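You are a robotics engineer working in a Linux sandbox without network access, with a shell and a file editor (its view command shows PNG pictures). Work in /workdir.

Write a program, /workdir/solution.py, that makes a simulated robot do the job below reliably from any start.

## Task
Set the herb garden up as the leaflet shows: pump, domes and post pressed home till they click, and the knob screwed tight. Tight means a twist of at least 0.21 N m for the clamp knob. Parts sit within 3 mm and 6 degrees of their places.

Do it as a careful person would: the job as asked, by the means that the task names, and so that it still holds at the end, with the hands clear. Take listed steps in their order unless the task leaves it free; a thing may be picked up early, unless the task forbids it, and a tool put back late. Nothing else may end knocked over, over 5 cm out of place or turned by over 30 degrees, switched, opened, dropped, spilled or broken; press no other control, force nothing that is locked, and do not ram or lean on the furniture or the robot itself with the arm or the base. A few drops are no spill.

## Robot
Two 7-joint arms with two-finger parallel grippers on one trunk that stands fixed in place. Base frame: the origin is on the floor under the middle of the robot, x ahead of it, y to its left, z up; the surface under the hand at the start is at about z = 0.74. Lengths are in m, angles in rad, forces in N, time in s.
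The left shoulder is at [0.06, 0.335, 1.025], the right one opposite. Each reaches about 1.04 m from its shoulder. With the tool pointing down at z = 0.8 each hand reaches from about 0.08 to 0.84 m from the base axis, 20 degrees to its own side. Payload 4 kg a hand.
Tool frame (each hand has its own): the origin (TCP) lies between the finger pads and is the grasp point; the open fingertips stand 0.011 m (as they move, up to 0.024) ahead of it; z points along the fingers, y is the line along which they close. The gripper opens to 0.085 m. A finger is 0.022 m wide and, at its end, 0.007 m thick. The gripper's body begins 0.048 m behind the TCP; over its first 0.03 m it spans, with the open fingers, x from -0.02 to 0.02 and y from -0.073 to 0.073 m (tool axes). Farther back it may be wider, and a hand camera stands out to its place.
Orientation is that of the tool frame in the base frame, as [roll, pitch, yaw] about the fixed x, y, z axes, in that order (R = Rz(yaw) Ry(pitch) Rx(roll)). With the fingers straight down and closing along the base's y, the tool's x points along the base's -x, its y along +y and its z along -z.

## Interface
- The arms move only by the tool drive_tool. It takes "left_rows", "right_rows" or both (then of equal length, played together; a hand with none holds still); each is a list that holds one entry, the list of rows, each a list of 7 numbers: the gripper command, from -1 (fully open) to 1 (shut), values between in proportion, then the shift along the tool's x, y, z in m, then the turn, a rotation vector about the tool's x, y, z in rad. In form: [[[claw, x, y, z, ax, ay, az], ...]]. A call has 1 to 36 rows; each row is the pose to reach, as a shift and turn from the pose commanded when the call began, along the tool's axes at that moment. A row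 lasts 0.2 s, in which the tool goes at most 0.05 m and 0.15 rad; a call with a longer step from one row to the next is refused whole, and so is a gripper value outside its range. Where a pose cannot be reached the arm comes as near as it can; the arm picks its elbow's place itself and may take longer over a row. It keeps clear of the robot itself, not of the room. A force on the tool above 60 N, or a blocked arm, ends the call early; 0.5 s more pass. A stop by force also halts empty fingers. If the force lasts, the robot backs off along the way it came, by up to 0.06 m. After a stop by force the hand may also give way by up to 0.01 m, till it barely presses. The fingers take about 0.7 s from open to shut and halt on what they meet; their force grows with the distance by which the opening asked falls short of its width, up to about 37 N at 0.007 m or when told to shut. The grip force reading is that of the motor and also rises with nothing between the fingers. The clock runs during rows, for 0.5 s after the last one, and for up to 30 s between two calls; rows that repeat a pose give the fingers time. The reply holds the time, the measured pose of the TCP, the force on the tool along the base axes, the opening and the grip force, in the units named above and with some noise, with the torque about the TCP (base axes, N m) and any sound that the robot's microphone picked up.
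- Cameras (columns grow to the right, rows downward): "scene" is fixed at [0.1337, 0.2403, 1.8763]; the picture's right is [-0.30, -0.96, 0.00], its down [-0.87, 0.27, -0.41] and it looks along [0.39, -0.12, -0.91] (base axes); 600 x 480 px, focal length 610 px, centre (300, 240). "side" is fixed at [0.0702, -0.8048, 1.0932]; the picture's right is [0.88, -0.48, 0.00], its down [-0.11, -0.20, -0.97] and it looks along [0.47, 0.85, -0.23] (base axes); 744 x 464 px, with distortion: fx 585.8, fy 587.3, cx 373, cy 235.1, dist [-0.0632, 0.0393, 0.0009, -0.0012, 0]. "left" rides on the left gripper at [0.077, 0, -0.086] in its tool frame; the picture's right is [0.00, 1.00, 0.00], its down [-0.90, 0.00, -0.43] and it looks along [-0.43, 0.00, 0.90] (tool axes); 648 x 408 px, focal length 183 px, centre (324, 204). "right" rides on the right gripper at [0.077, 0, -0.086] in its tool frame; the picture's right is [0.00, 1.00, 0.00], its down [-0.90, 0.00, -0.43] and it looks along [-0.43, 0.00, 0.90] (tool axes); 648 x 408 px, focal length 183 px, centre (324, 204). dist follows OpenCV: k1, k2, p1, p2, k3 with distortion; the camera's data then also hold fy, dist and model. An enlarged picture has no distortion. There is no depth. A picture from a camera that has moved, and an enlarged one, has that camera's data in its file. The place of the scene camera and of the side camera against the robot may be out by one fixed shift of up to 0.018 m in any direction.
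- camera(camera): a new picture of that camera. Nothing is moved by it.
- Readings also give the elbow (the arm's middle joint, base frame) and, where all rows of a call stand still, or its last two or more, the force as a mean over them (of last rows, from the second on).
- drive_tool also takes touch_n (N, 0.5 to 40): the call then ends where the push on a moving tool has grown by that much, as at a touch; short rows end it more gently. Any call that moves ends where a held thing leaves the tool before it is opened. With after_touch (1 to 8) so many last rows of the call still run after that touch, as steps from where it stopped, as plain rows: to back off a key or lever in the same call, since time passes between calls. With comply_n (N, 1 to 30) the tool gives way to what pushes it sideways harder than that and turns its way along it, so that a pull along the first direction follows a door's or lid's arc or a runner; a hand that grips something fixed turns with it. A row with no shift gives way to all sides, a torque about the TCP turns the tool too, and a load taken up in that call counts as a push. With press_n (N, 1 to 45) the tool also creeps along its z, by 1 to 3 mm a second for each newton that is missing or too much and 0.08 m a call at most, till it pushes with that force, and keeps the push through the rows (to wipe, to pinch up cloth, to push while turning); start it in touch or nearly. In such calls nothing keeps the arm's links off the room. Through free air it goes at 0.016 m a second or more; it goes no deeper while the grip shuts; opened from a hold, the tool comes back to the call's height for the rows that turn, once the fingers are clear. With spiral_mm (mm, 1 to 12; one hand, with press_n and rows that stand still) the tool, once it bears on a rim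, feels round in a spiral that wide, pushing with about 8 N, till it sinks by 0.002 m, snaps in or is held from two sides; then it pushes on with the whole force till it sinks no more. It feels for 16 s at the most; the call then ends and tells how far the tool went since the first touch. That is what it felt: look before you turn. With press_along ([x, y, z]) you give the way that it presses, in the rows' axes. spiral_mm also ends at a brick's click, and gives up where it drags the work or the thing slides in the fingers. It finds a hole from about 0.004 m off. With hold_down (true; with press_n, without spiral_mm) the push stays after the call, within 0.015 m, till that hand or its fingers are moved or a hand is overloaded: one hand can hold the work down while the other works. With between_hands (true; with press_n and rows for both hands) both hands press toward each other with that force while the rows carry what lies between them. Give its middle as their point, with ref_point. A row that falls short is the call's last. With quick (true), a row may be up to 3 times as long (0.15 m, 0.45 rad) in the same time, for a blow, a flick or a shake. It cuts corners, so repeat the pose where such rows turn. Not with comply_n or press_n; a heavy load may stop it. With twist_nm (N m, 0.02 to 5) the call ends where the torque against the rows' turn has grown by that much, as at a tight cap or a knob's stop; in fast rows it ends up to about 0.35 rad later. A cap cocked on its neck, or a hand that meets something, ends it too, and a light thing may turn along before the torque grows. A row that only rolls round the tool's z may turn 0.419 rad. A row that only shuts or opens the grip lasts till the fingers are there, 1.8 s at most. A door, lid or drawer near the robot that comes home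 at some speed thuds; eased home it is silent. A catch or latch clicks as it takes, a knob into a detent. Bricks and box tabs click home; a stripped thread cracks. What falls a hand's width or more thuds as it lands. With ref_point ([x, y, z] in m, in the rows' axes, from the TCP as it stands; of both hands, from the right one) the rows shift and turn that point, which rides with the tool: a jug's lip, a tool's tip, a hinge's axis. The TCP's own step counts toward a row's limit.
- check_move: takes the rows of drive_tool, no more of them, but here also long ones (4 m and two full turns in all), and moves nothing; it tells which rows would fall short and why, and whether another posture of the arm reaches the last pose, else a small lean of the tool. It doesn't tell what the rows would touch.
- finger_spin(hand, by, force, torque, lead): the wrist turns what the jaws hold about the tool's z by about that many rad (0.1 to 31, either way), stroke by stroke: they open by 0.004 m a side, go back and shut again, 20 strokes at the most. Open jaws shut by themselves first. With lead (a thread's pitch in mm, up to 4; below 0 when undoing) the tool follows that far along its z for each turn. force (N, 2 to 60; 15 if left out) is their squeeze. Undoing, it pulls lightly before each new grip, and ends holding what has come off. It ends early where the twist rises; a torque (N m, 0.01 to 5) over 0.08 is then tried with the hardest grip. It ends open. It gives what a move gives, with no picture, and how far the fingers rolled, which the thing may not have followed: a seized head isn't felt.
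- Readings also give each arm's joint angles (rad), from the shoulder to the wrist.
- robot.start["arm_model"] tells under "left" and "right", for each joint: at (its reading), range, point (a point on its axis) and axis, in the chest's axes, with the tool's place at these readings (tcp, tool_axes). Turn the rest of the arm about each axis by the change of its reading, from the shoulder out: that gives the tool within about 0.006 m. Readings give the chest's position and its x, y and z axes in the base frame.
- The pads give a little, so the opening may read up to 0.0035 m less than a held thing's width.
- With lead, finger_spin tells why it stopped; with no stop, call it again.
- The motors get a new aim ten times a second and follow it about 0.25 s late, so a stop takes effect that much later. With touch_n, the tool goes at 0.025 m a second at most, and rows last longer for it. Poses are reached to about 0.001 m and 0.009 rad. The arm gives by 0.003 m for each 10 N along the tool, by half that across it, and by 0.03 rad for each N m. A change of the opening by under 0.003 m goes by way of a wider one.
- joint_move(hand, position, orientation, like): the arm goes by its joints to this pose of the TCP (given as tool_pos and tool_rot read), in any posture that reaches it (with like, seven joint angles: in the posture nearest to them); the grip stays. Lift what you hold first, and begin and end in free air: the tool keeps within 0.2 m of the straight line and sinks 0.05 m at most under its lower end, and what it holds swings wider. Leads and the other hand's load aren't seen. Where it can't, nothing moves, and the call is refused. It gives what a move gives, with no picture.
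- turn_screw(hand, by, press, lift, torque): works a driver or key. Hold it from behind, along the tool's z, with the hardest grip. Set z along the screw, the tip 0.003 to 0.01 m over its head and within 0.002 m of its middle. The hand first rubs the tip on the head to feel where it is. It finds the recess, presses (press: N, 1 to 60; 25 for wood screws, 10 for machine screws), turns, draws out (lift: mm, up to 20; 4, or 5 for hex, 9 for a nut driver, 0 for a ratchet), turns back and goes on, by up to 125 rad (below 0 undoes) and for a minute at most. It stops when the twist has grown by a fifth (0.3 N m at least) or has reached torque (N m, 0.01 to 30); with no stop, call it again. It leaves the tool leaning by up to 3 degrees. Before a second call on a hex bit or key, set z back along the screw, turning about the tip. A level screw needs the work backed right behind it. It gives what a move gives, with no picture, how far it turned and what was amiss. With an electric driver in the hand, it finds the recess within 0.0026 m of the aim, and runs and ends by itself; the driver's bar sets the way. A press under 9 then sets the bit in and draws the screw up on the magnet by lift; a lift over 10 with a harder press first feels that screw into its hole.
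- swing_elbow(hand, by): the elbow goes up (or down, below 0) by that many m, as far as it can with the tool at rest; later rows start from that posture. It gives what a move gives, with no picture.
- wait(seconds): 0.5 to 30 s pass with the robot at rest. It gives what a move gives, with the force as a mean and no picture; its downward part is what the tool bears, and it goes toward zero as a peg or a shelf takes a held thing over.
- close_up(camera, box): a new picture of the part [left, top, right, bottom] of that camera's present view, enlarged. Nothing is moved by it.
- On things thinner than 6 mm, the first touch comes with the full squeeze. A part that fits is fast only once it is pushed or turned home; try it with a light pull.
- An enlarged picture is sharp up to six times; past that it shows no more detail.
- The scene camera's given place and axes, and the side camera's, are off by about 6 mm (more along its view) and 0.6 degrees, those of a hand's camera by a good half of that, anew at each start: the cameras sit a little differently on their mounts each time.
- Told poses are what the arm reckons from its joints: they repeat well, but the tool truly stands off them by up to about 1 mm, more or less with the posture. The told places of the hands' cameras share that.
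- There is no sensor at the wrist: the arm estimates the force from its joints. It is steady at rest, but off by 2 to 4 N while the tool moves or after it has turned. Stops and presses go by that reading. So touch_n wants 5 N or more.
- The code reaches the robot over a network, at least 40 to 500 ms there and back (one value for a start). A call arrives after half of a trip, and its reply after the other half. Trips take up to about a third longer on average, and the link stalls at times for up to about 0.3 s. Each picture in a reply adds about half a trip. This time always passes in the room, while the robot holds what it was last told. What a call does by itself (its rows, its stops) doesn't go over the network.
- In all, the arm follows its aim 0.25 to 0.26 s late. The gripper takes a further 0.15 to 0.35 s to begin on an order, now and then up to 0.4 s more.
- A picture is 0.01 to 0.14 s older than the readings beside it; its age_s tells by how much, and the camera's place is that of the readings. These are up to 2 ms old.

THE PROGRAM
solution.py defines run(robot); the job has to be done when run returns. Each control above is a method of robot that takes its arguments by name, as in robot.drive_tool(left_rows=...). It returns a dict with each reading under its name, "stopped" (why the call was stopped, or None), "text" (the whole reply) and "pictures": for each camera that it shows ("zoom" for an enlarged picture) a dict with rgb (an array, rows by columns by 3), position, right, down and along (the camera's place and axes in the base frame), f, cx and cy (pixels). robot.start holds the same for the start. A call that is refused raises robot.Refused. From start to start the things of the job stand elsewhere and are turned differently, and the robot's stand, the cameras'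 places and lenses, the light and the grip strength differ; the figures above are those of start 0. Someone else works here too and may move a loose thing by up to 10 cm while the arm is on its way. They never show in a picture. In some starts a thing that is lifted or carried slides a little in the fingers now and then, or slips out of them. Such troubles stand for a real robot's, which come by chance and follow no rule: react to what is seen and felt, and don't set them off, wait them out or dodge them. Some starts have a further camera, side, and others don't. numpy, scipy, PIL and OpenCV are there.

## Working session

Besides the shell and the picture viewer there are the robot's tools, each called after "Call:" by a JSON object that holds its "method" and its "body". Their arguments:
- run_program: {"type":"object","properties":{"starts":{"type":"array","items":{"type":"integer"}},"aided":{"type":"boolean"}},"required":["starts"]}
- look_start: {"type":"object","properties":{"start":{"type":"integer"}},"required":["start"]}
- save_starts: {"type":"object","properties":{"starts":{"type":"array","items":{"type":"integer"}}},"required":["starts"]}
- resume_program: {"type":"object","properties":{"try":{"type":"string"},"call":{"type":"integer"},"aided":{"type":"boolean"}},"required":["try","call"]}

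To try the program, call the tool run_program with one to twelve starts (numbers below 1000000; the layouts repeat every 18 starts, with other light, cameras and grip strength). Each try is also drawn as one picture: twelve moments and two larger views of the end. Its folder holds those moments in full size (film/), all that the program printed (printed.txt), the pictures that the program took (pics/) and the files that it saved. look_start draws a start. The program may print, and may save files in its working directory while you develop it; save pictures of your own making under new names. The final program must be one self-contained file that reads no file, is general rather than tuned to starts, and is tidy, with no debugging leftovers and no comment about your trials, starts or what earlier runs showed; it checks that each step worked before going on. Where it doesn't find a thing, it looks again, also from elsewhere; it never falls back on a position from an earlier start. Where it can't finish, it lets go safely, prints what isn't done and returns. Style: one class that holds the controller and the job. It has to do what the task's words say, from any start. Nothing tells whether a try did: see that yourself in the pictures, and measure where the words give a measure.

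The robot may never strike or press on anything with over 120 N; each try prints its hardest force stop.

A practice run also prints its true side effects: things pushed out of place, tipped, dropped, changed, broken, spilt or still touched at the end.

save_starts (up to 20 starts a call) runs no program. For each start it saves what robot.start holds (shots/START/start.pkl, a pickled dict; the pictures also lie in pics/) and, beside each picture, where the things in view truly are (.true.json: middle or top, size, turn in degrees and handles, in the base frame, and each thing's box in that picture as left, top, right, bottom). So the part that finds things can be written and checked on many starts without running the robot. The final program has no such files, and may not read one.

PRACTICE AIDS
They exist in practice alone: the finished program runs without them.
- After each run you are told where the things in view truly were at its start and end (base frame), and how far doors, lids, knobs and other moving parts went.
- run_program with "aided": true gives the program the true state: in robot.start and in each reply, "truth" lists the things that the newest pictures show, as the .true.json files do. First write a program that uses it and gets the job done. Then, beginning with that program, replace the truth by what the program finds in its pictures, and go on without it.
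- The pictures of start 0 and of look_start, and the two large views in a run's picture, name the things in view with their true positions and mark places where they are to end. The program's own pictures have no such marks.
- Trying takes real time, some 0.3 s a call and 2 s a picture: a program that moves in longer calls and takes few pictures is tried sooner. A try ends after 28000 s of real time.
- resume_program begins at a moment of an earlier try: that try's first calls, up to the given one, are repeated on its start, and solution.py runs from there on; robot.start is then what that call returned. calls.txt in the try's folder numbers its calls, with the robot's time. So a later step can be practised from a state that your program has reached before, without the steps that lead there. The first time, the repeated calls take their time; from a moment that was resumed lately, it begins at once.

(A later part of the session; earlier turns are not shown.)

```bash
cd /workdir && cat src/45_plan.py
```

```text
# ---------------------------------------------------------------- planning

def home(hand):
    return tool_pose((0.42, 0.38 * SIDES[hand], 1.14), 0)


def parking(hand):
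    return tool_pose((0.2, 0.6 * SIDES[hand], 1.1), 1.1 * SIDES[hand])


def excess(values, easy, limit):
    """A cost that is 0 up to the easy value, 1 at the limit and infinite beyond it."""
    share = np.maximum((values - easy) / (limit - easy), 0)
    return np.where(share > 1, np.inf, share ** 2)


def strain(hand, tools):
    """How hard each tool pose is for the arm with its elbow up; infinite where it is out of reach."""
    tools = np.reshape(tools, (-1, 4, 4))
    wrist = tools[:, :3, 3] - WRIST_TO_TCP * tools[:, :3, 2]
    arm, to_other_arm = wrist - SHOULDERS[hand], norm(wrist[:, :2] - SHOULDERS[hand][:2] * (1, -1), axis=1)
    length, azimuth = norm(arm, axis=1), np.arctan2(arm[:, 1], arm[:, 0])
    droop = np.arccos(np.clip((FOREARM ** 2 + length ** 2 - UPPER_ARM ** 2) / (2 * FOREARM * length), -1, 1))
    slope = np.arcsin(arm[:, 2] / length) - droop
    forearm = Rotation.from_euler("yz", np.c_[-slope, azimuth]).as_matrix()      # its x runs along the forearm
    axes = forearm.transpose(0, 2, 1) @ tools[:, :3, :3]
    bend = np.arccos(np.clip(axes[:, X, Z], -1, 1))
    twist, roll = np.abs([np.arctan2(axes[:, Y, Z], -axes[:, Z, Z]), np.arctan2(axes[:, X, Y], axes[:, X, X])])
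    return (2 * excess(length, 0.67, 0.727) + excess(length, 0.34, 0.27)
            + excess(twist, 1.4, 2.2) + excess(bend, 1.7, 1.95) + excess(bend, 0.5, 0.2) + excess(roll, 0.8, 2.4)
            + excess(to_other_arm, 0.4, 0.28) + excess(wrist[:, 0], 0.2, 0.12))


def hand_balls(opening, load=None):
    """The hand, and the part that it holds, as balls (x, y, z, radius) in the tool's axes."""
    points = [gripper(opening).corners, gripper(opening).points]
    if load:
        outline = load.part.kind.body.points
        points.append(carry(load.hold, outline[::len(outline) // 150 + 1]))
    return np.vstack([np.pad(np.vstack(points), ((0, 0), (0, 1))), HAND_BALLS])


def clearances(balls, tools, obstacles):
    """For each tool pose, the balls' clearance from the table and then from each obstacle."""
    tools = np.reshape(tools, (-1, 4, 4))
    centres = balls[:, :3] @ tools[:, :3, :3].transpose(0, 2, 1) + tools[:, None, :3, 3]
    radii = np.broadcast_to(balls[:, 3], centres.shape[:2])
    result = [np.minimum((centres[..., 2] - radii).min(axis=1) - TABLE, AMPLE)]
    for body, frame in obstacles:
        near = np.abs(carry(inv(frame), centres) - body.middle) - body.half < (radii + AMPLE)[..., None]
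        near = near.all(axis=-1)
        gaps = np.full(near.shape, AMPLE)
        if near.any():
            gaps[near] = distance_to(body, frame, centres[near]) - radii[near]
        result.append(gaps.min(axis=1, initial=AMPLE))
    return np.array(result).T


def effort(hand, tools, opening, obstacles, lift):
    """The cost of working at each tool pose and of coming down to it from the height of lift."""
    costs = (strain(hand, tools) + strain(hand, raised(tools, lift))) / 2
    able, balls = np.isfinite(costs), hand_balls(opening)
    gaps = np.min([clearances(balls, raised(tools[able], height), obstacles)
                   for height in np.linspace(0, lift + AMPLE, 4)], axis=0)
    costs[able] += np.where(gaps[:, 0] < MM, np.inf, 2 * excess(gaps[:, 1:], 12 * MM, 0.5 * MM).sum(axis=1))
    return costs


def closing_ways(frame, grip):
    """The lines along which the fingers may close for that grip, each with the pose that the part then takes.

    A lying part can be taken aslant: it rolls into line with the pads.
    """
    if abs(frame[2, 2]) > 0.9:
        ways = [(frame, copy[:3, grip.axis or X]) for copy in turned(frame, ROUND if grip.axis is None else 2)]
    else:
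        level = np.cross(UP, frame[:3, 2]) / norm(frame[:2, 2]) @ frame[:3, :3]
        axis = level if grip.axis is None else np.eye(3)[grip.axis]
        rolled = [frame @ pose(turn=(0, 0, roll)) for roll in np.radians([0, -12, 12, -24, 24])]
        ways = [(copy, sign * copy[:3, :3] @ axis) for copy, sign in product(rolled, (1, -1))]
    return [(copy, line) for copy, line in ways if abs(line[2]) < 0.6]


def grasps(part, grip):
    """The ways to take a part by that grip, each with a cost that grows as the pads' hold gets slighter."""
    floor = lowest(part.kind.body, part.frame) + 1.5 * MM
    tips = np.vstack([gripper(grip.width + extra).corners for extra in (0, WIDER_TO_LEAVE)])
    balls = hand_balls(grip.width + WIDER_TO_LEAVE)
    palm, fallen, found = balls[balls[:, 2] < -0.04], not stands(part.frame), []
    for (frame, (x, y, z)), tilt in product(closing_ways(part.frame, grip), TILTS):
        tool = tool_pose(carry(frame, grip.point), np.arctan2(x, -y), tilt, -np.arcsin(z))
        sine, _, cosine = tool[:3, :3].T @ frame[:3, 2] * (1, 1, -1)
        lean = np.arccos(np.clip(cosine, -1, 1))
        aside, depth = 0, 10 * MM
        if cosine > 0.3:
            aside = np.clip(11 * MM - (grip.below - 4 * MM * cosine) / (abs(sine) + 1e-6), 0, 6 * MM)
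            depth = np.clip((grip.below - (11 * MM - aside) * abs(sine)) / cosine, 2 * MM, 14 * MM)
        tool = tool @ pose((aside * np.sign(sine), 0, depth - fingertip(grip.width)))
        too_low = max(floor - carry(tool, tips)[:, 2].min(), 0)
        tool = over(tool, too_low)
        if lean <= grip.lean and clearances(palm, tool, [(part.kind.body, frame)])[0, 1] > 2 * MM:
            end_on = norm((inv(frame) @ tool @ HAND_CAMERA)[:2, 3]) < 15 * MM      # the camera can't see its foot
            cost = (grip.cost + 25 * z ** 2 + 100 * too_low + (lean ** 2 + 1.5 * fallen) * 24 * MM / grip.below
                    + 40 * end_on * grip.point[2] ** 2)
            found.append(Record(part=part, grip=grip, grasp=inv(part.frame) @ tool, hold=inv(tool) @ frame, cost=cost))
    return found


def passable(transfer, obstacles, lift):
    """Whether the hand finds a free way to the part, and another from there to the target."""
    hand, part = transfer.hand, transfer.part
    start, goal = over(part.frame @ transfer.grasp, HOVER), raised(transfer.target @ inv(transfer.hold), lift)
    everything = [(part.kind.body, part.frame), *obstacles]
    return (route(hand, home(hand), start, hand_balls(transfer.opening), everything, 0.04)
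            and route(hand, start, goal, hand_balls(transfer.grip.width, transfer), obstacles, 0.04))


def best_transfer(part, targets, obstacles, lift, surcharges, failed):
    """The cheapest hand, grasp and target with which to bring a part to one of the target poses.

    A grasp costs more for each of the failed tool poses that it resembles.
    """
    options, best = [], None
    for grip in part.kind.grips:
        ways = grasps(part, grip)
        tools = np.reshape([part.frame @ way.grasp for way in ways], (-1, 4, 4))
        repeats = sum(norm((tools - tool) * (1, 1, 1, 20), axis=(1, 2)) < 0.8 for tool in failed)
        openings = grip.width + np.array([WIDER_TO_TAKE, WIDER_TO_LEAVE])
        for hand in SIDES:
            costs = [effort(hand, tools, opening, obstacles, HOVER) + 2 * repeats for opening in openings]
            options += [changed(way, hand=hand, opening=openings[pair.argmin()], cost=way.cost + pair.min())
                        for way, pair in zip(ways, np.transpose(costs) + (0, 2)) if np.isfinite(pair.min())]
    for option in sorted(options, key=lambda option: option.cost):
        if best and option.cost + np.min(surcharges) >= best.cost:
            break
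        tools, opening = targets @ inv(option.hold), option.grip.width + WIDER_TO_LEAVE
        costs = option.cost + surcharges + effort(option.hand, tools, opening, obstacles, lift)
        transfer = changed(option, target=targets[costs.argmin()], cost=costs.min())
        if transfer.cost < (best.cost if best else np.inf) and passable(transfer, obstacles, lift):
            best = transfer
    return best


def spare_places(part, rest, obstacles):
    """Poses in which a part can rest on the table with room all round, each with a surcharge.

    They are best within reach of both arms and near the part; if it is to lie, with its top away from the robot.
    """
    spots = grid(SPARE_AREA, 0.03)
    places = np.vstack([turned(pose(spot), 12) @ rest for spot in spots])
    outline = part.kind.body.points
    balls = np.pad(outline[::len(outline) // 80 + 1], ((0, 0), (0, 1)), constant_values=0.015)
    room = clearances(balls, places, obstacles)[:, 1:].min(axis=1, initial=AMPLE)
    reach = np.max([norm((spots - shoulder)[:, :2], axis=1) for shoulder in SHOULDERS.values()], axis=0)
    crowding = sum(np.maximum(0.13 - distance_to(*other, spots + TABLE * UP), 0) for other in obstacles)
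    way = norm((spots - part.frame[:3, 3])[:, :2], axis=1)
    surcharges = (np.repeat(20 * np.maximum(reach - 0.6, 0) + 8 * crowding + way, 12)
                  + 2 * excess(room, AMPLE, 0) + 3 * (norm(rest[:2, 2]) - places[:, 0, 2]))
    ranks = np.arange(1, 30) ** 2 // 4      # for each heading, many of the best spots and a few of the others
    best = (12 * np.argsort(surcharges.reshape(-1, 12), axis=0)[ranks] + np.arange(12)).ravel()
    best = best[np.isfinite(surcharges[best])]
    if not len(best):
        raise RuntimeError(f"there is no room to set the {part.kind.name} down")
    return places[best], surcharges[best]


def route(hand, start, goal, balls, obstacles, step):
    """Tool poses from start to goal, round the shoulder and over the obstacles; None if there is no way."""
    shoulder = SHOULDERS[hand] * (1, 1, 0)

    def encode(tool):
        x, y, z = tool[:3, 3] - shoulder
        azimuth, heading = np.arctan2(y, x), heading_of(tool)
        lean = turn_of(tool @ inv(tool_pose((0, 0, 0), heading)))
        return np.array([np.hypot(x, y), azimuth, z, wrap(heading - azimuth), *lean])

    def decode(state):
        radius, azimuth, z, heading = state[:4]
        position = shoulder + (radius * np.cos(azimuth), radius * np.sin(azimuth), z)
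        return pose(position, state[4:]) @ tool_pose((0, 0, 0), azimuth + heading)

    def aloft(state, height, lean):
        state = np.r_[state[:2], max(height, state[2]), state[3], lean * state[4:]]
        while state[0] > 0.45 and np.isinf(strain(hand, decode(state))[0]):
            state[0] -= 0.01
        return state

    def leg(first, second):
        turn = abs(second[1] + second[3] - first[1] - first[3]) + norm(second[4:] - first[4:])
        length = norm((second - first)[:3] * (1, max(first[0], second[0]), 1))
        count = int(max(length / step, turn / 0.13) + 0.999)
        return [decode(first + (second - first) * k / count) for k in range(1, count + 1)]

    first, last = encode(start), encode(goal)
    at_start, at_goal = clearances(balls, [start, goal], obstacles)
    wanted, (low, high) = 0.8 * np.minimum(at_start, at_goal), sorted([first[2], last[2]])
    best, least_lack = None, 10 * MM
    for height, lean in product([*np.arange(high, 1.3, 0.03), *np.arange(high - 0.04, low, -0.04)], (1, 0)):
        states = [first, aloft(first, height, lean), aloft(last, height, lean), last]
        tools = [tool for pair in zip(states, states[1:]) for tool in leg(*pair)] + [goal]
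        gaps = clearances(balls, tools, obstacles).min(axis=0)
        lack, touches = np.max(wanted - gaps), np.any(gaps < np.minimum(at_start, 0) - 2 * MM)
        if lack < least_lack and not touches and np.isfinite(strain(hand, tools[2:])).all():
            best, least_lack = tools, lack
            if lack <= MM:
                break
    return best
```

```bash
cd /workdir && sed -n 1,420p src/50_robot.py
```

```text
# ---------------------------------------------------------------- the controller and the job

class Gardener:
    """Drives the arms and builds the garden. A setback is raised as a RuntimeError and tried again."""

    def __init__(self, robot):
        self.robot = robot
        self.reading = robot.start
        self.openings = dict.fromkeys(SIDES, 0.0)
        self.slack = dict.fromkeys(SIDES, np.eye(4))        # from each tool to the pose that it was told
        self.lenses = {hand: make_view(robot.start["pictures"][hand]) for hand in SIDES}
        self.mounts = dict.fromkeys([*SIDES, "scene"], np.eye(4))
        self.first_place = None     # the tank's, known once the cameras are calibrated
        self.things = []            # what stands on the table, each with its kind and its frame
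        self.load = None            # the transfer whose part is in the fingers
        self.astray = {}            # the kinds of which one may have fallen, and about where
        self.misses = []            # where a part was seen but could not be taken
        self.blind_spots = []       # where a view once failed to show a part
        self.shunned = []           # the spare places that an arm did not get to
        self.failed = []            # the tool poses at which a grasp came to nothing
        self.stuck = set(SIDES)     # the arms that need a fresh posture
        self.latched = 0            # the catches heard to take, less those heard to let go
        first, *self.to_do = leaflet_steps()
        self.built = [first]
        self.kinds = dict(KINDS)    # here the tank's kind grows with what is built into it
        self.tight = self.square = False
        self.patience = PATIENCE

    # ------------------------------------------------------------ moving

    def call(self, control, **arguments):
        """Uses one of the robot's controls, and listens."""
        reply = getattr(self.robot, control)(**arguments)
        heard = str(reply.get("heard"))
        self.latched += heard.count("snap") + heard.count("click") - heard.count("pop")
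        return reply

    def tool(self, hand):
        turn = Rotation.from_euler("xyz", self.reading[f"{hand}_tool_rot"]).as_rotvec()
        return pose(self.reading[f"{hand}_tool_pos"], turn)

    def aim(self, hand):
        return self.tool(hand) @ self.slack[hand]

    def width(self, hand):
        return self.reading[f"{hand}_grip_width"]

    def miss(self, hand, goal):
        """How far the tool is from a pose, with a turn counted at a lever of 0.1 m."""
        error = inv(self.tool(hand)) @ goal
        return max(norm(error[:3, 3]), 0.1 * norm(turn_of(error)))

    def drive(self, hand, tools, **options):
        """Takes the tool through the poses; tells why it was stopped, if it was."""
        claw = 1 - 2 * min(self.openings[hand], WIDEST) / WIDEST
        for first in range(0, len(tools), 36):
            batch = tools[first:first + 36]
            before = self.tool(self.load.hand if self.load else hand)
            rows = np.array([(claw, *move[:3, 3], *turn_of(move)) for move in inv(self.aim(hand)) @ batch])
            self.reading = self.call("drive_tool", **{f"{hand}_rows": [rows.round(6).tolist()]}, **options)
            arrived = self.miss(hand, batch[-1]) < 2 * MM
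            self.slack[hand] = part_way(inv(self.tool(hand)) @ batch[-1], 0.7 if arrived else 0)
            if self.load and self.width(self.load.hand) < self.load.grip.width - 5 * MM:
                name = self.load.part.kind.name
                self.astray[name], self.load = (before + self.tool(self.load.hand))[:3, 3] / 2, None
                raise RuntimeError(f"the {name} slipped out of the fingers")
            if self.reading["stopped"]:
                return self.reading["stopped"]
            if self.miss(hand, batch[-1]) > 0.02:
                return "out of reach"
            if not options and norm(self.reading[f"{hand}_contact_force"]) > 18:
                return "something is in the way"
        return None

    def grip(self, hand, opening):
        self.openings[hand] = opening
        self.drive(hand, [self.aim(hand)])
        self.drive(hand, [self.aim(hand)] * 2)

    def feel(self, hand, goal, force, step=5 * MM):
        """Goes straight and slowly toward a pose; tells whether a push of that force ended the move."""
        return bool(self.drive(hand, between(self.aim(hand), goal, step), touch_n=force))

    def shift(self, hand, goal):
        """Goes straight to a pose nearby, through free air."""
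        for _ in range(2):
            stopped = self.drive(hand, between(self.aim(hand), goal, 0.015))
            if not stopped:
                return
        self.stuck.add(hand)
        raise RuntimeError(f"the {hand} hand was stopped: {stopped}")

    def travel(self, hand, goal):
        """Goes to a pose by a way that clears everything, once the other hand has stood back."""
        for other in SIDES:
            if other != hand and self.miss(other, parking(other)) > 0.02:
                self.go(other, parking(other))
        if abs(self.reading[f"{hand}_joint angles"][2]) > 1.3 and not self.load:
            self.straighten(hand)
        self.go(hand, goal)

    def go(self, hand, goal):
        """Goes to a pose over everything in between; a stop for a part that was lost before is passed over."""
        load = self.load if self.load and self.load.hand == hand else None
        balls = hand_balls(load.grip.width if load else self.openings[hand], load)
        for _ in range(2):
            tools = route(hand, self.tool(hand), goal, balls, self.bodies(), 0.03 if load else 0.04)
            stopped = self.drive(hand, tools) if tools else "no free way"
            if not stopped:
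                return
            if "left the tool" not in stopped:
                break
        self.stuck.add(hand)
        raise RuntimeError(f"the {hand} hand did not get through: {stopped}")

    def park(self):
        for hand in SIDES:
            if self.miss(hand, parking(hand)) > 0.02:
                self.go(hand, parking(hand))

    def straighten(self, hand):
        """Takes the hand high above everything, where the arm can swing into its plain posture, elbow up."""
        if self.things:
            self.attempt(self.go, hand, home(hand))
        if self.tool(hand)[2, 3] < 1.1:
            inward = 0.15 * (SHOULDERS[hand] - self.tool(hand)[:3, 3])
            above = shifted(self.tool(hand), (*inward[:2], 1.12 - self.tool(hand)[2, 3]))
            self.drive(hand, between(self.aim(hand), above, 0.02), **({"touch_n": 15} if self.things else {}))
        self.stuck.discard(hand)
        if self.tool(hand)[2, 3] > 1.09:
            orientation = Rotation.from_matrix(home(hand)[:3, :3]).as_euler("xyz")
            self.reading = self.call("joint_move", hand=hand, position=home(hand)[:3, 3].tolist(),
                                     orientation=orientation.tolist(), like=ELBOW_UP)

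    # ------------------------------------------------------------ looking

    def named(self, name):
        return [thing for thing in self.things if thing.kind.name == name]

    @property
    def tank(self):
        if not self.named("tank"):
            raise RuntimeError("the tank is not in sight")
        return self.named("tank")[0]

    def bodies(self, *without):
        return [(thing.kind.body, thing.frame) for thing in self.things
                if not any(thing is other for other in without)]

    def members(self, *without):
        """The bodies of the tank and of the parts built into it, each with its pose."""
        return [(step.kind.body, self.tank.frame @ step.seat) for step in self.built
                if not any(step is other for other in without)]

    def forget(self, *things):
        self.things = [thing for thing in self.things if not any(thing is other for other in things)]

    def note(self, thing):
        self.forget(thing)
        self.things.append(thing)
        if thing.kind.name == "tank" and self.first_place is not None:      # only its socket tells its sides apart
            thing.frame = turned_like(thing.frame, 2, self.first_place)
        if is_packed(thing):
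            self.forget(*self.named("block"))
            self.things.append(Record(kind=EMPTY_BLOCK, frame=thing.frame @ inv(IN_BLOCK)))

    def doubt(self, part):
        """Has the part looked for anew, from all sides."""
        self.forget(part)
        self.astray[part.kind.name] = middle_of(part)

    def lose(self, part):
        """As doubt, and the next sighting at that place counts for less."""
        self.doubt(part)
        self.misses.append(middle_of(part))

    def lens_at(self, hand, tool):
        """A view that tells what the hand's camera would take in with the tool at that pose."""
        frame = tool @ HAND_CAMERA @ self.mounts[hand]
        return changed(self.lenses[hand], frame=frame, eye=frame[:3, 3])

    def look(self, hand, points=None, margin=15):
        """A view from the hand's camera, enlarged round the points if there are any."""
        if points is None:
            picture = self.call("camera", camera=hand)["pictures"][hand]
        else:
            lens = self.lens_at(hand, self.tool(hand))
            size, pixels = np.array(lens.rgb.shape[1::-1]), project(lens, points)
            low, high = np.clip([pixels.min(axis=0) - margin, pixels.max(axis=0) + margin], 0, size)
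            half = size / 2 * max(*(high - low) / size, 1 / 6)
            middle = np.clip((low + high) / 2, half, size - half)
            window = np.rint([*(middle - half), *(middle + half)]).astype(int).tolist()
            picture = self.call("close_up", camera=hand, box=window)["pictures"]["zoom"]
        view = make_view(picture, self.mounts[hand])
        view.tool = view.frame @ inv(HAND_CAMERA @ self.mounts[hand])
        view.covers = [(gripper(round(self.width(hand), 3)), view.tool)]
        return view

    def scene_picture(self):
        """The scene camera's picture at twice its size, pieced together, with both arms out of the way."""
        self.park()
        whole = self.call("camera", camera="scene")["pictures"]["scene"]
        height, width = np.array(np.shape(whole["rgb"])[:2]) // 2
        rgb = cv2.resize(np.asarray(whole["rgb"], np.float32), None, fx=2, fy=2)
        for left, top in product((0, width), (0, height)):
            window = np.array([left, top, left + width, top + height]).tolist()
            tile = self.call("close_up", camera="scene", box=window)["pictures"]["zoom"]["rgb"]
            tile = cv2.resize(np.asarray(tile, np.float32), (2 * width, 2 * height))
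            quarter = rgb[2 * top:2 * (top + height), 2 * left:2 * (left + width)]
            quarter[:] = tile * np.median((quarter + 1) / (tile + 1), axis=(0, 1))
        return {**whole, "rgb": rgb, **{key: 2 * whole[key] for key in ("f", "cx", "cy")}}

    @staticmethod
    def nearer_hand(point):
        return min(SIDES, key=lambda hand: norm(point - SHOULDERS[hand]))

    def look_round(self, hand, points, margin):
        """Views of the points from one side, from the front and from the other side."""
        x, y, _ = points.mean(axis=0) - SHOULDERS[hand]
        bearing = upright(SHOULDERS[hand] * (1, 1, 0), np.arctan2(y, x))
        radius = np.clip(np.hypot(x, y) - 0.1, 0.25, 0.58)
        for side in (SIDES[hand], 0, -SIDES[hand]):
            self.travel(hand, bearing @ tool_pose((radius, 0.07 * side, 1.05), 1.3 * side, 0 if side else radius))
            yield self.look(hand, points, margin)

    def look_over(self, area):
        """Such views of an area of the table, with the nearer hand."""
        points = np.array(list(product(*area, (TABLE, TABLE + 0.08))))
        hand = self.nearer_hand(points.mean(axis=0))
        self.openings[hand] = WIDEST
        return list(self.look_round(hand, points, 5))

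    def missing(self):
        """For each kind of which some are unaccounted for, how many."""
        away = [step.kind.name for step in self.built[1:]] + ([self.load.part.kind.name] if self.load else [])
        counts = {name: KINDS[name].count - away.count(name) - len(self.named(name)) for name in KINDS}
        return {name: count for name, count in counts.items() if count > 0}

    def check_things(self, view, wanted=None):
        """Measures again the wanted part and whatever else the view shows well; forgets what is gone."""
        for thing in [thing for thing in self.things if thing.kind.grips]:
            kind, own = (PACKED_POST, self.named("block")) if is_packed(thing) else (thing.kind, [])
            views = covered([view], self.bodies(thing, *own))
            sharp = norm(thing.frame[:3, 3] - view.eye) / view.f < 1.8 * MM
            if thing is wanted or sharp and colour_share(views, kind, thing.frame)[1] > 0.75:
                frame, score = follow(views, kind, thing.frame, 12 * MM)
                if score > (FOUND if kind.body.half[X] > LONG else STILL_THERE):
                    thing.frame = frame
                    self.note(thing)
                elif thing is wanted or all(norm(middle_of(thing) - spot) > 5 * MM for spot in self.blind_spots):
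                    self.blind_spots.append(middle_of(thing))
                    self.forget(thing)

    def sightings(self, views, kind, area, count, fallen):
        """The likeliest things of a kind in the views, each with its score."""
        seats = [self.tank.frame @ step.seat @ step.sag for step in self.next_steps()
                 if step.kind is kind and len(views) > 1 and self.named("tank")]
        hits = search(covered(views, self.bodies()), kind, area, count, fallen, seats)
        if kind.name == "post":
            for frame, score in search(covered(views, self.bodies(*self.named("block"))), PACKED_POST, area):
                _, own = settle(covered(views, [(BLOCK, frame @ inv(IN_BLOCK))]), kind, frame, 3 * MM, expected=True)
                hits.append((frame, min(score, own) + 0.05))
        things = [(Record(kind=kind, frame=frame), score) for frame, score in hits]
        return best_first([(thing, score - 0.07 * sum(norm(middle_of(thing) - miss) < 0.015 for miss in self.misses))
                           for thing, score in things])[:count]

    def find(self, views, kind, area, needed, count=1):
        """Notes the things of a kind that show well enough: in one view if they stand, in several however they lie."""
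        for thing, score in self.sightings(views, kind, area, count, len(views) > 1):
            if score > needed:
                self.note(thing)

    def glance(self, view, area):
        """Finds missing parts in a single view, unless they may have fallen."""
        for name, count in self.missing().items():
            if name == "tank" or name not in self.astray:
                self.find([view], self.kinds[name], area, FOUND if name == "tank" else SURE, count)

    def likely_areas(self, scene, names):
        """Where to look for such parts, the likeliest area first, each with the score needed there."""
        hints = [(spot, FOUND) for spot in self.astray.values()]
        for name, fallen in product(names, (False, True)):
            hints += [(middle_of(thing), score)
                      for thing, score in self.sightings([scene], self.kinds[name], WORK_AREA, 3, fallen)]
        spots = [spot for spot, _ in best_first(hints)]
        for needed, spots in ((SURE, spots), (LIKELY, spots), (SURE, list(grid(WORK_AREA + (0.12, 0), 0.22)))):
            while spots:
                yield area_round(spots[0], 0.13), needed
                spots = [spot for spot in spots if norm((spot - spots[0])[:2]) > 0.09]

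    def survey(self):
        """Accounts for every part: from the scene camera, else by looking over one area after another."""
        if not self.missing():
            return
        scene = make_view(self.scene_picture(), self.mounts["scene"])
        self.check_things(scene)
        self.glance(scene, WORK_AREA)
        for area, needed in self.likely_areas(scene, self.missing()):
            if not self.missing():
                return
            views = self.look_over(area)
            self.check_things(views[1])
            for name, count in self.missing().items():
                self.find(views, self.kinds[name], area, needed, count)
        if self.missing():
            self.patience -= PATIENCE // 2
            raise RuntimeError("not found: " + ", ".join(self.missing()))

    # ------------------------------------------------------------ calibrating

    def sight_tank(self, view, area):
        """A list with the view and the empty tank's pose in it, if a camera whose mount isn't known shows it."""
        for frame, _ in search(covered([view], self.bodies(*self.named("tank"))), KINDS["tank"], area):
            seen, score = fit_freely(view, TANK, frame, 1.2)
            if score > (FOUND if self.named("tank") else LIKELY):
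                self.forget(*self.named("tank"))
                self.note(Record(kind=KINDS["tank"], frame=frame))
                return [(view, seen)]
        return []

    def locate_tank(self):
        scene = make_view(self.scene_picture())
        self.find([scene], STANDING_LEAFLET, WORK_AREA, FOUND)
        if not self.sight_tank(scene, WORK_AREA) and not any(
                self.sight_tank(view, area)
                for area, _ in self.likely_areas(scene, ["tank"]) for view in self.look_over(area)):
            self.patience -= PATIENCE // 2
            raise RuntimeError("not found: tank")

    def calibrate_hand(self, hand):
        """Finds how the hand's camera sits, from its shut fingers and from three views of the tank."""
        self.openings[hand], glimpses = 0, []
        for view in self.look_round(hand, carry(self.tank.frame, TANK.corners), 30):
            glimpses += self.sight_tank(view, area_round(self.tank.frame[:3, 3], 0.11))
        if len(glimpses) < 2:
            raise RuntimeError(f"the {hand} camera does not show the tank")
        majority = sum(seen for _, seen in glimpses)
        sightings = [(view, TANK, fit_freely(view, TANK, turned_like(seen, 2, majority), 0.6)[0])
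                     for view, seen in glimpses]
        view = self.look(hand, carry(self.tool(hand), SHUT_FINGERS.corners))
        view.covers = [(KNUCKLES, view.tool)]
        guesses = [view.tool @ pose(MM * np.array(shift)) for shift in product((-4, 4), (-4, 4), (-9, -3, 3, 9))]
        seen, _ = best_first([fit([view], SHUT_FINGERS, guess, [8 * MM] * 3 + [0.006] * 3, tolerance=0.15 * MM)
                              for guess in guesses])[0]
        place = turned_like(self.tank.frame, 2, majority)
        self.mounts[hand], self.tank.frame, error = solve_mount((view, SHUT_FINGERS, seen), view.tool, sightings, place)
        if error > 0.0022:
            raise RuntimeError(f"the views of the {hand} camera do not agree")

    def calibrate(self):
        """Finds how all three cameras sit on their mounts, and then where everything stands."""
        self.things, self.mounts = [], dict.fromkeys(self.mounts, np.eye(4))
        self.locate_tank()
        for hand in SIDES:
            self.calibrate_hand(hand)
        picture, tank = self.scene_picture(), self.tank
        for view, seen in self.sight_tank(make_view(picture), area_round(tank.frame[:3, 3], 0.06)):
            self.mounts["scene"] = solve_mount((view, TANK, turned_like(seen, 2, tank.frame)), tank.frame)[0]
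        self.things, self.first_place = [tank], tank.frame
        view = make_view(picture, self.mounts["scene"])
        self.find([view], STANDING_LEAFLET, WORK_AREA, FOUND)
        self.glance(view, WORK_AREA)

    # ------------------------------------------------------------ handling parts

    def plan(self, part, targets, lift=HOVER, surcharges=0.0):
        return best_transfer(part, np.array(targets), self.bodies(part), lift, surcharges, self.failed)

    def take(self, transfer):
        """Looks at the part from above and grips it; False if things have moved, so that the plan is void."""
        hand, part = transfer.hand, transfer.part
        planned = [(thing, thing.frame) for thing in (part, self.tank)]
        self.openings[hand] = transfer.opening
        self.failed.append(part.frame @ transfer.grasp)
        self.travel(hand, over(part.frame @ transfer.grasp, HOVER))
        view = self.look(hand)
        self.check_things(view, part)
        if self.missing() or any(norm((thing.frame - frame)[:3, 3]) > 6 * MM for thing, frame in planned):
            self.glance(view, area_round(self.failed.pop()[:3, 3], 0.2))
            return False
        goal = part.frame @ transfer.grasp
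        self.shift(hand, over(goal, HOVER - 10 * MM))
        blocked = self.feel(hand, over(goal, 5 * MM), 12) or self.feel(hand, goal, 12, 2 * MM)
        if not blocked:
            self.grip(hand, 0)
        if blocked or abs(self.width(hand) - transfer.grip.width) > 3.5 * MM:
            self.lose(part)
            self.let_go(hand, transfer.opening)
            raise RuntimeError(f"the fingers did not get hold of the {part.kind.name}")
        self.failed.pop()
        return True

    def lift(self, transfer):
        self.load = transfer
        self.forget(transfer.part)
        self.shift(transfer.hand, raised(self.tool(transfer.hand), HOVER))

    def let_go(self, hand, opening, height=HOVER):
        self.load = None
        self.grip(hand, opening)
        self.shift(hand, raised(self.tool(hand), height))

    def measure_load(self, view):
        """Finds how the part sits in the fingers; it may have slid, or turned between the pads."""
        def fit_from(angle, slide, sink, turn, handicap):
            start = pivot @ pose(turn=(0, angle, 0)) @ inv(pivot) @ expected
            spread = (slide, 0.5 * MM, sink, 0.015, turn, 0.015)
            frame, score = fit([view], load.part.kind.body, start, spread, pivot, 0.4 * MM)
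            return frame, score - handicap - 0.3 * norm(turn_of(inv(expected) @ frame))

        load, expected = self.load, view.tool @ self.load.hold
        pivot = pose(carry(expected, load.grip.point), turn_of(view.tool))
        fits = [fit_from(0, 2 * MM, 0.5 * MM, min(0.03, 1.5 * MM / load.grip.point[2]), 0)]
        fits += [fit_from(angle, 8 * MM, 8 * MM, 0.1, 0.04) for angle in np.linspace(-0.3, 0.3, 5)]
        frame, score = best_first(fits)[0]
        if score > STILL_THERE:
            load.hold = inv(view.tool) @ frame
```

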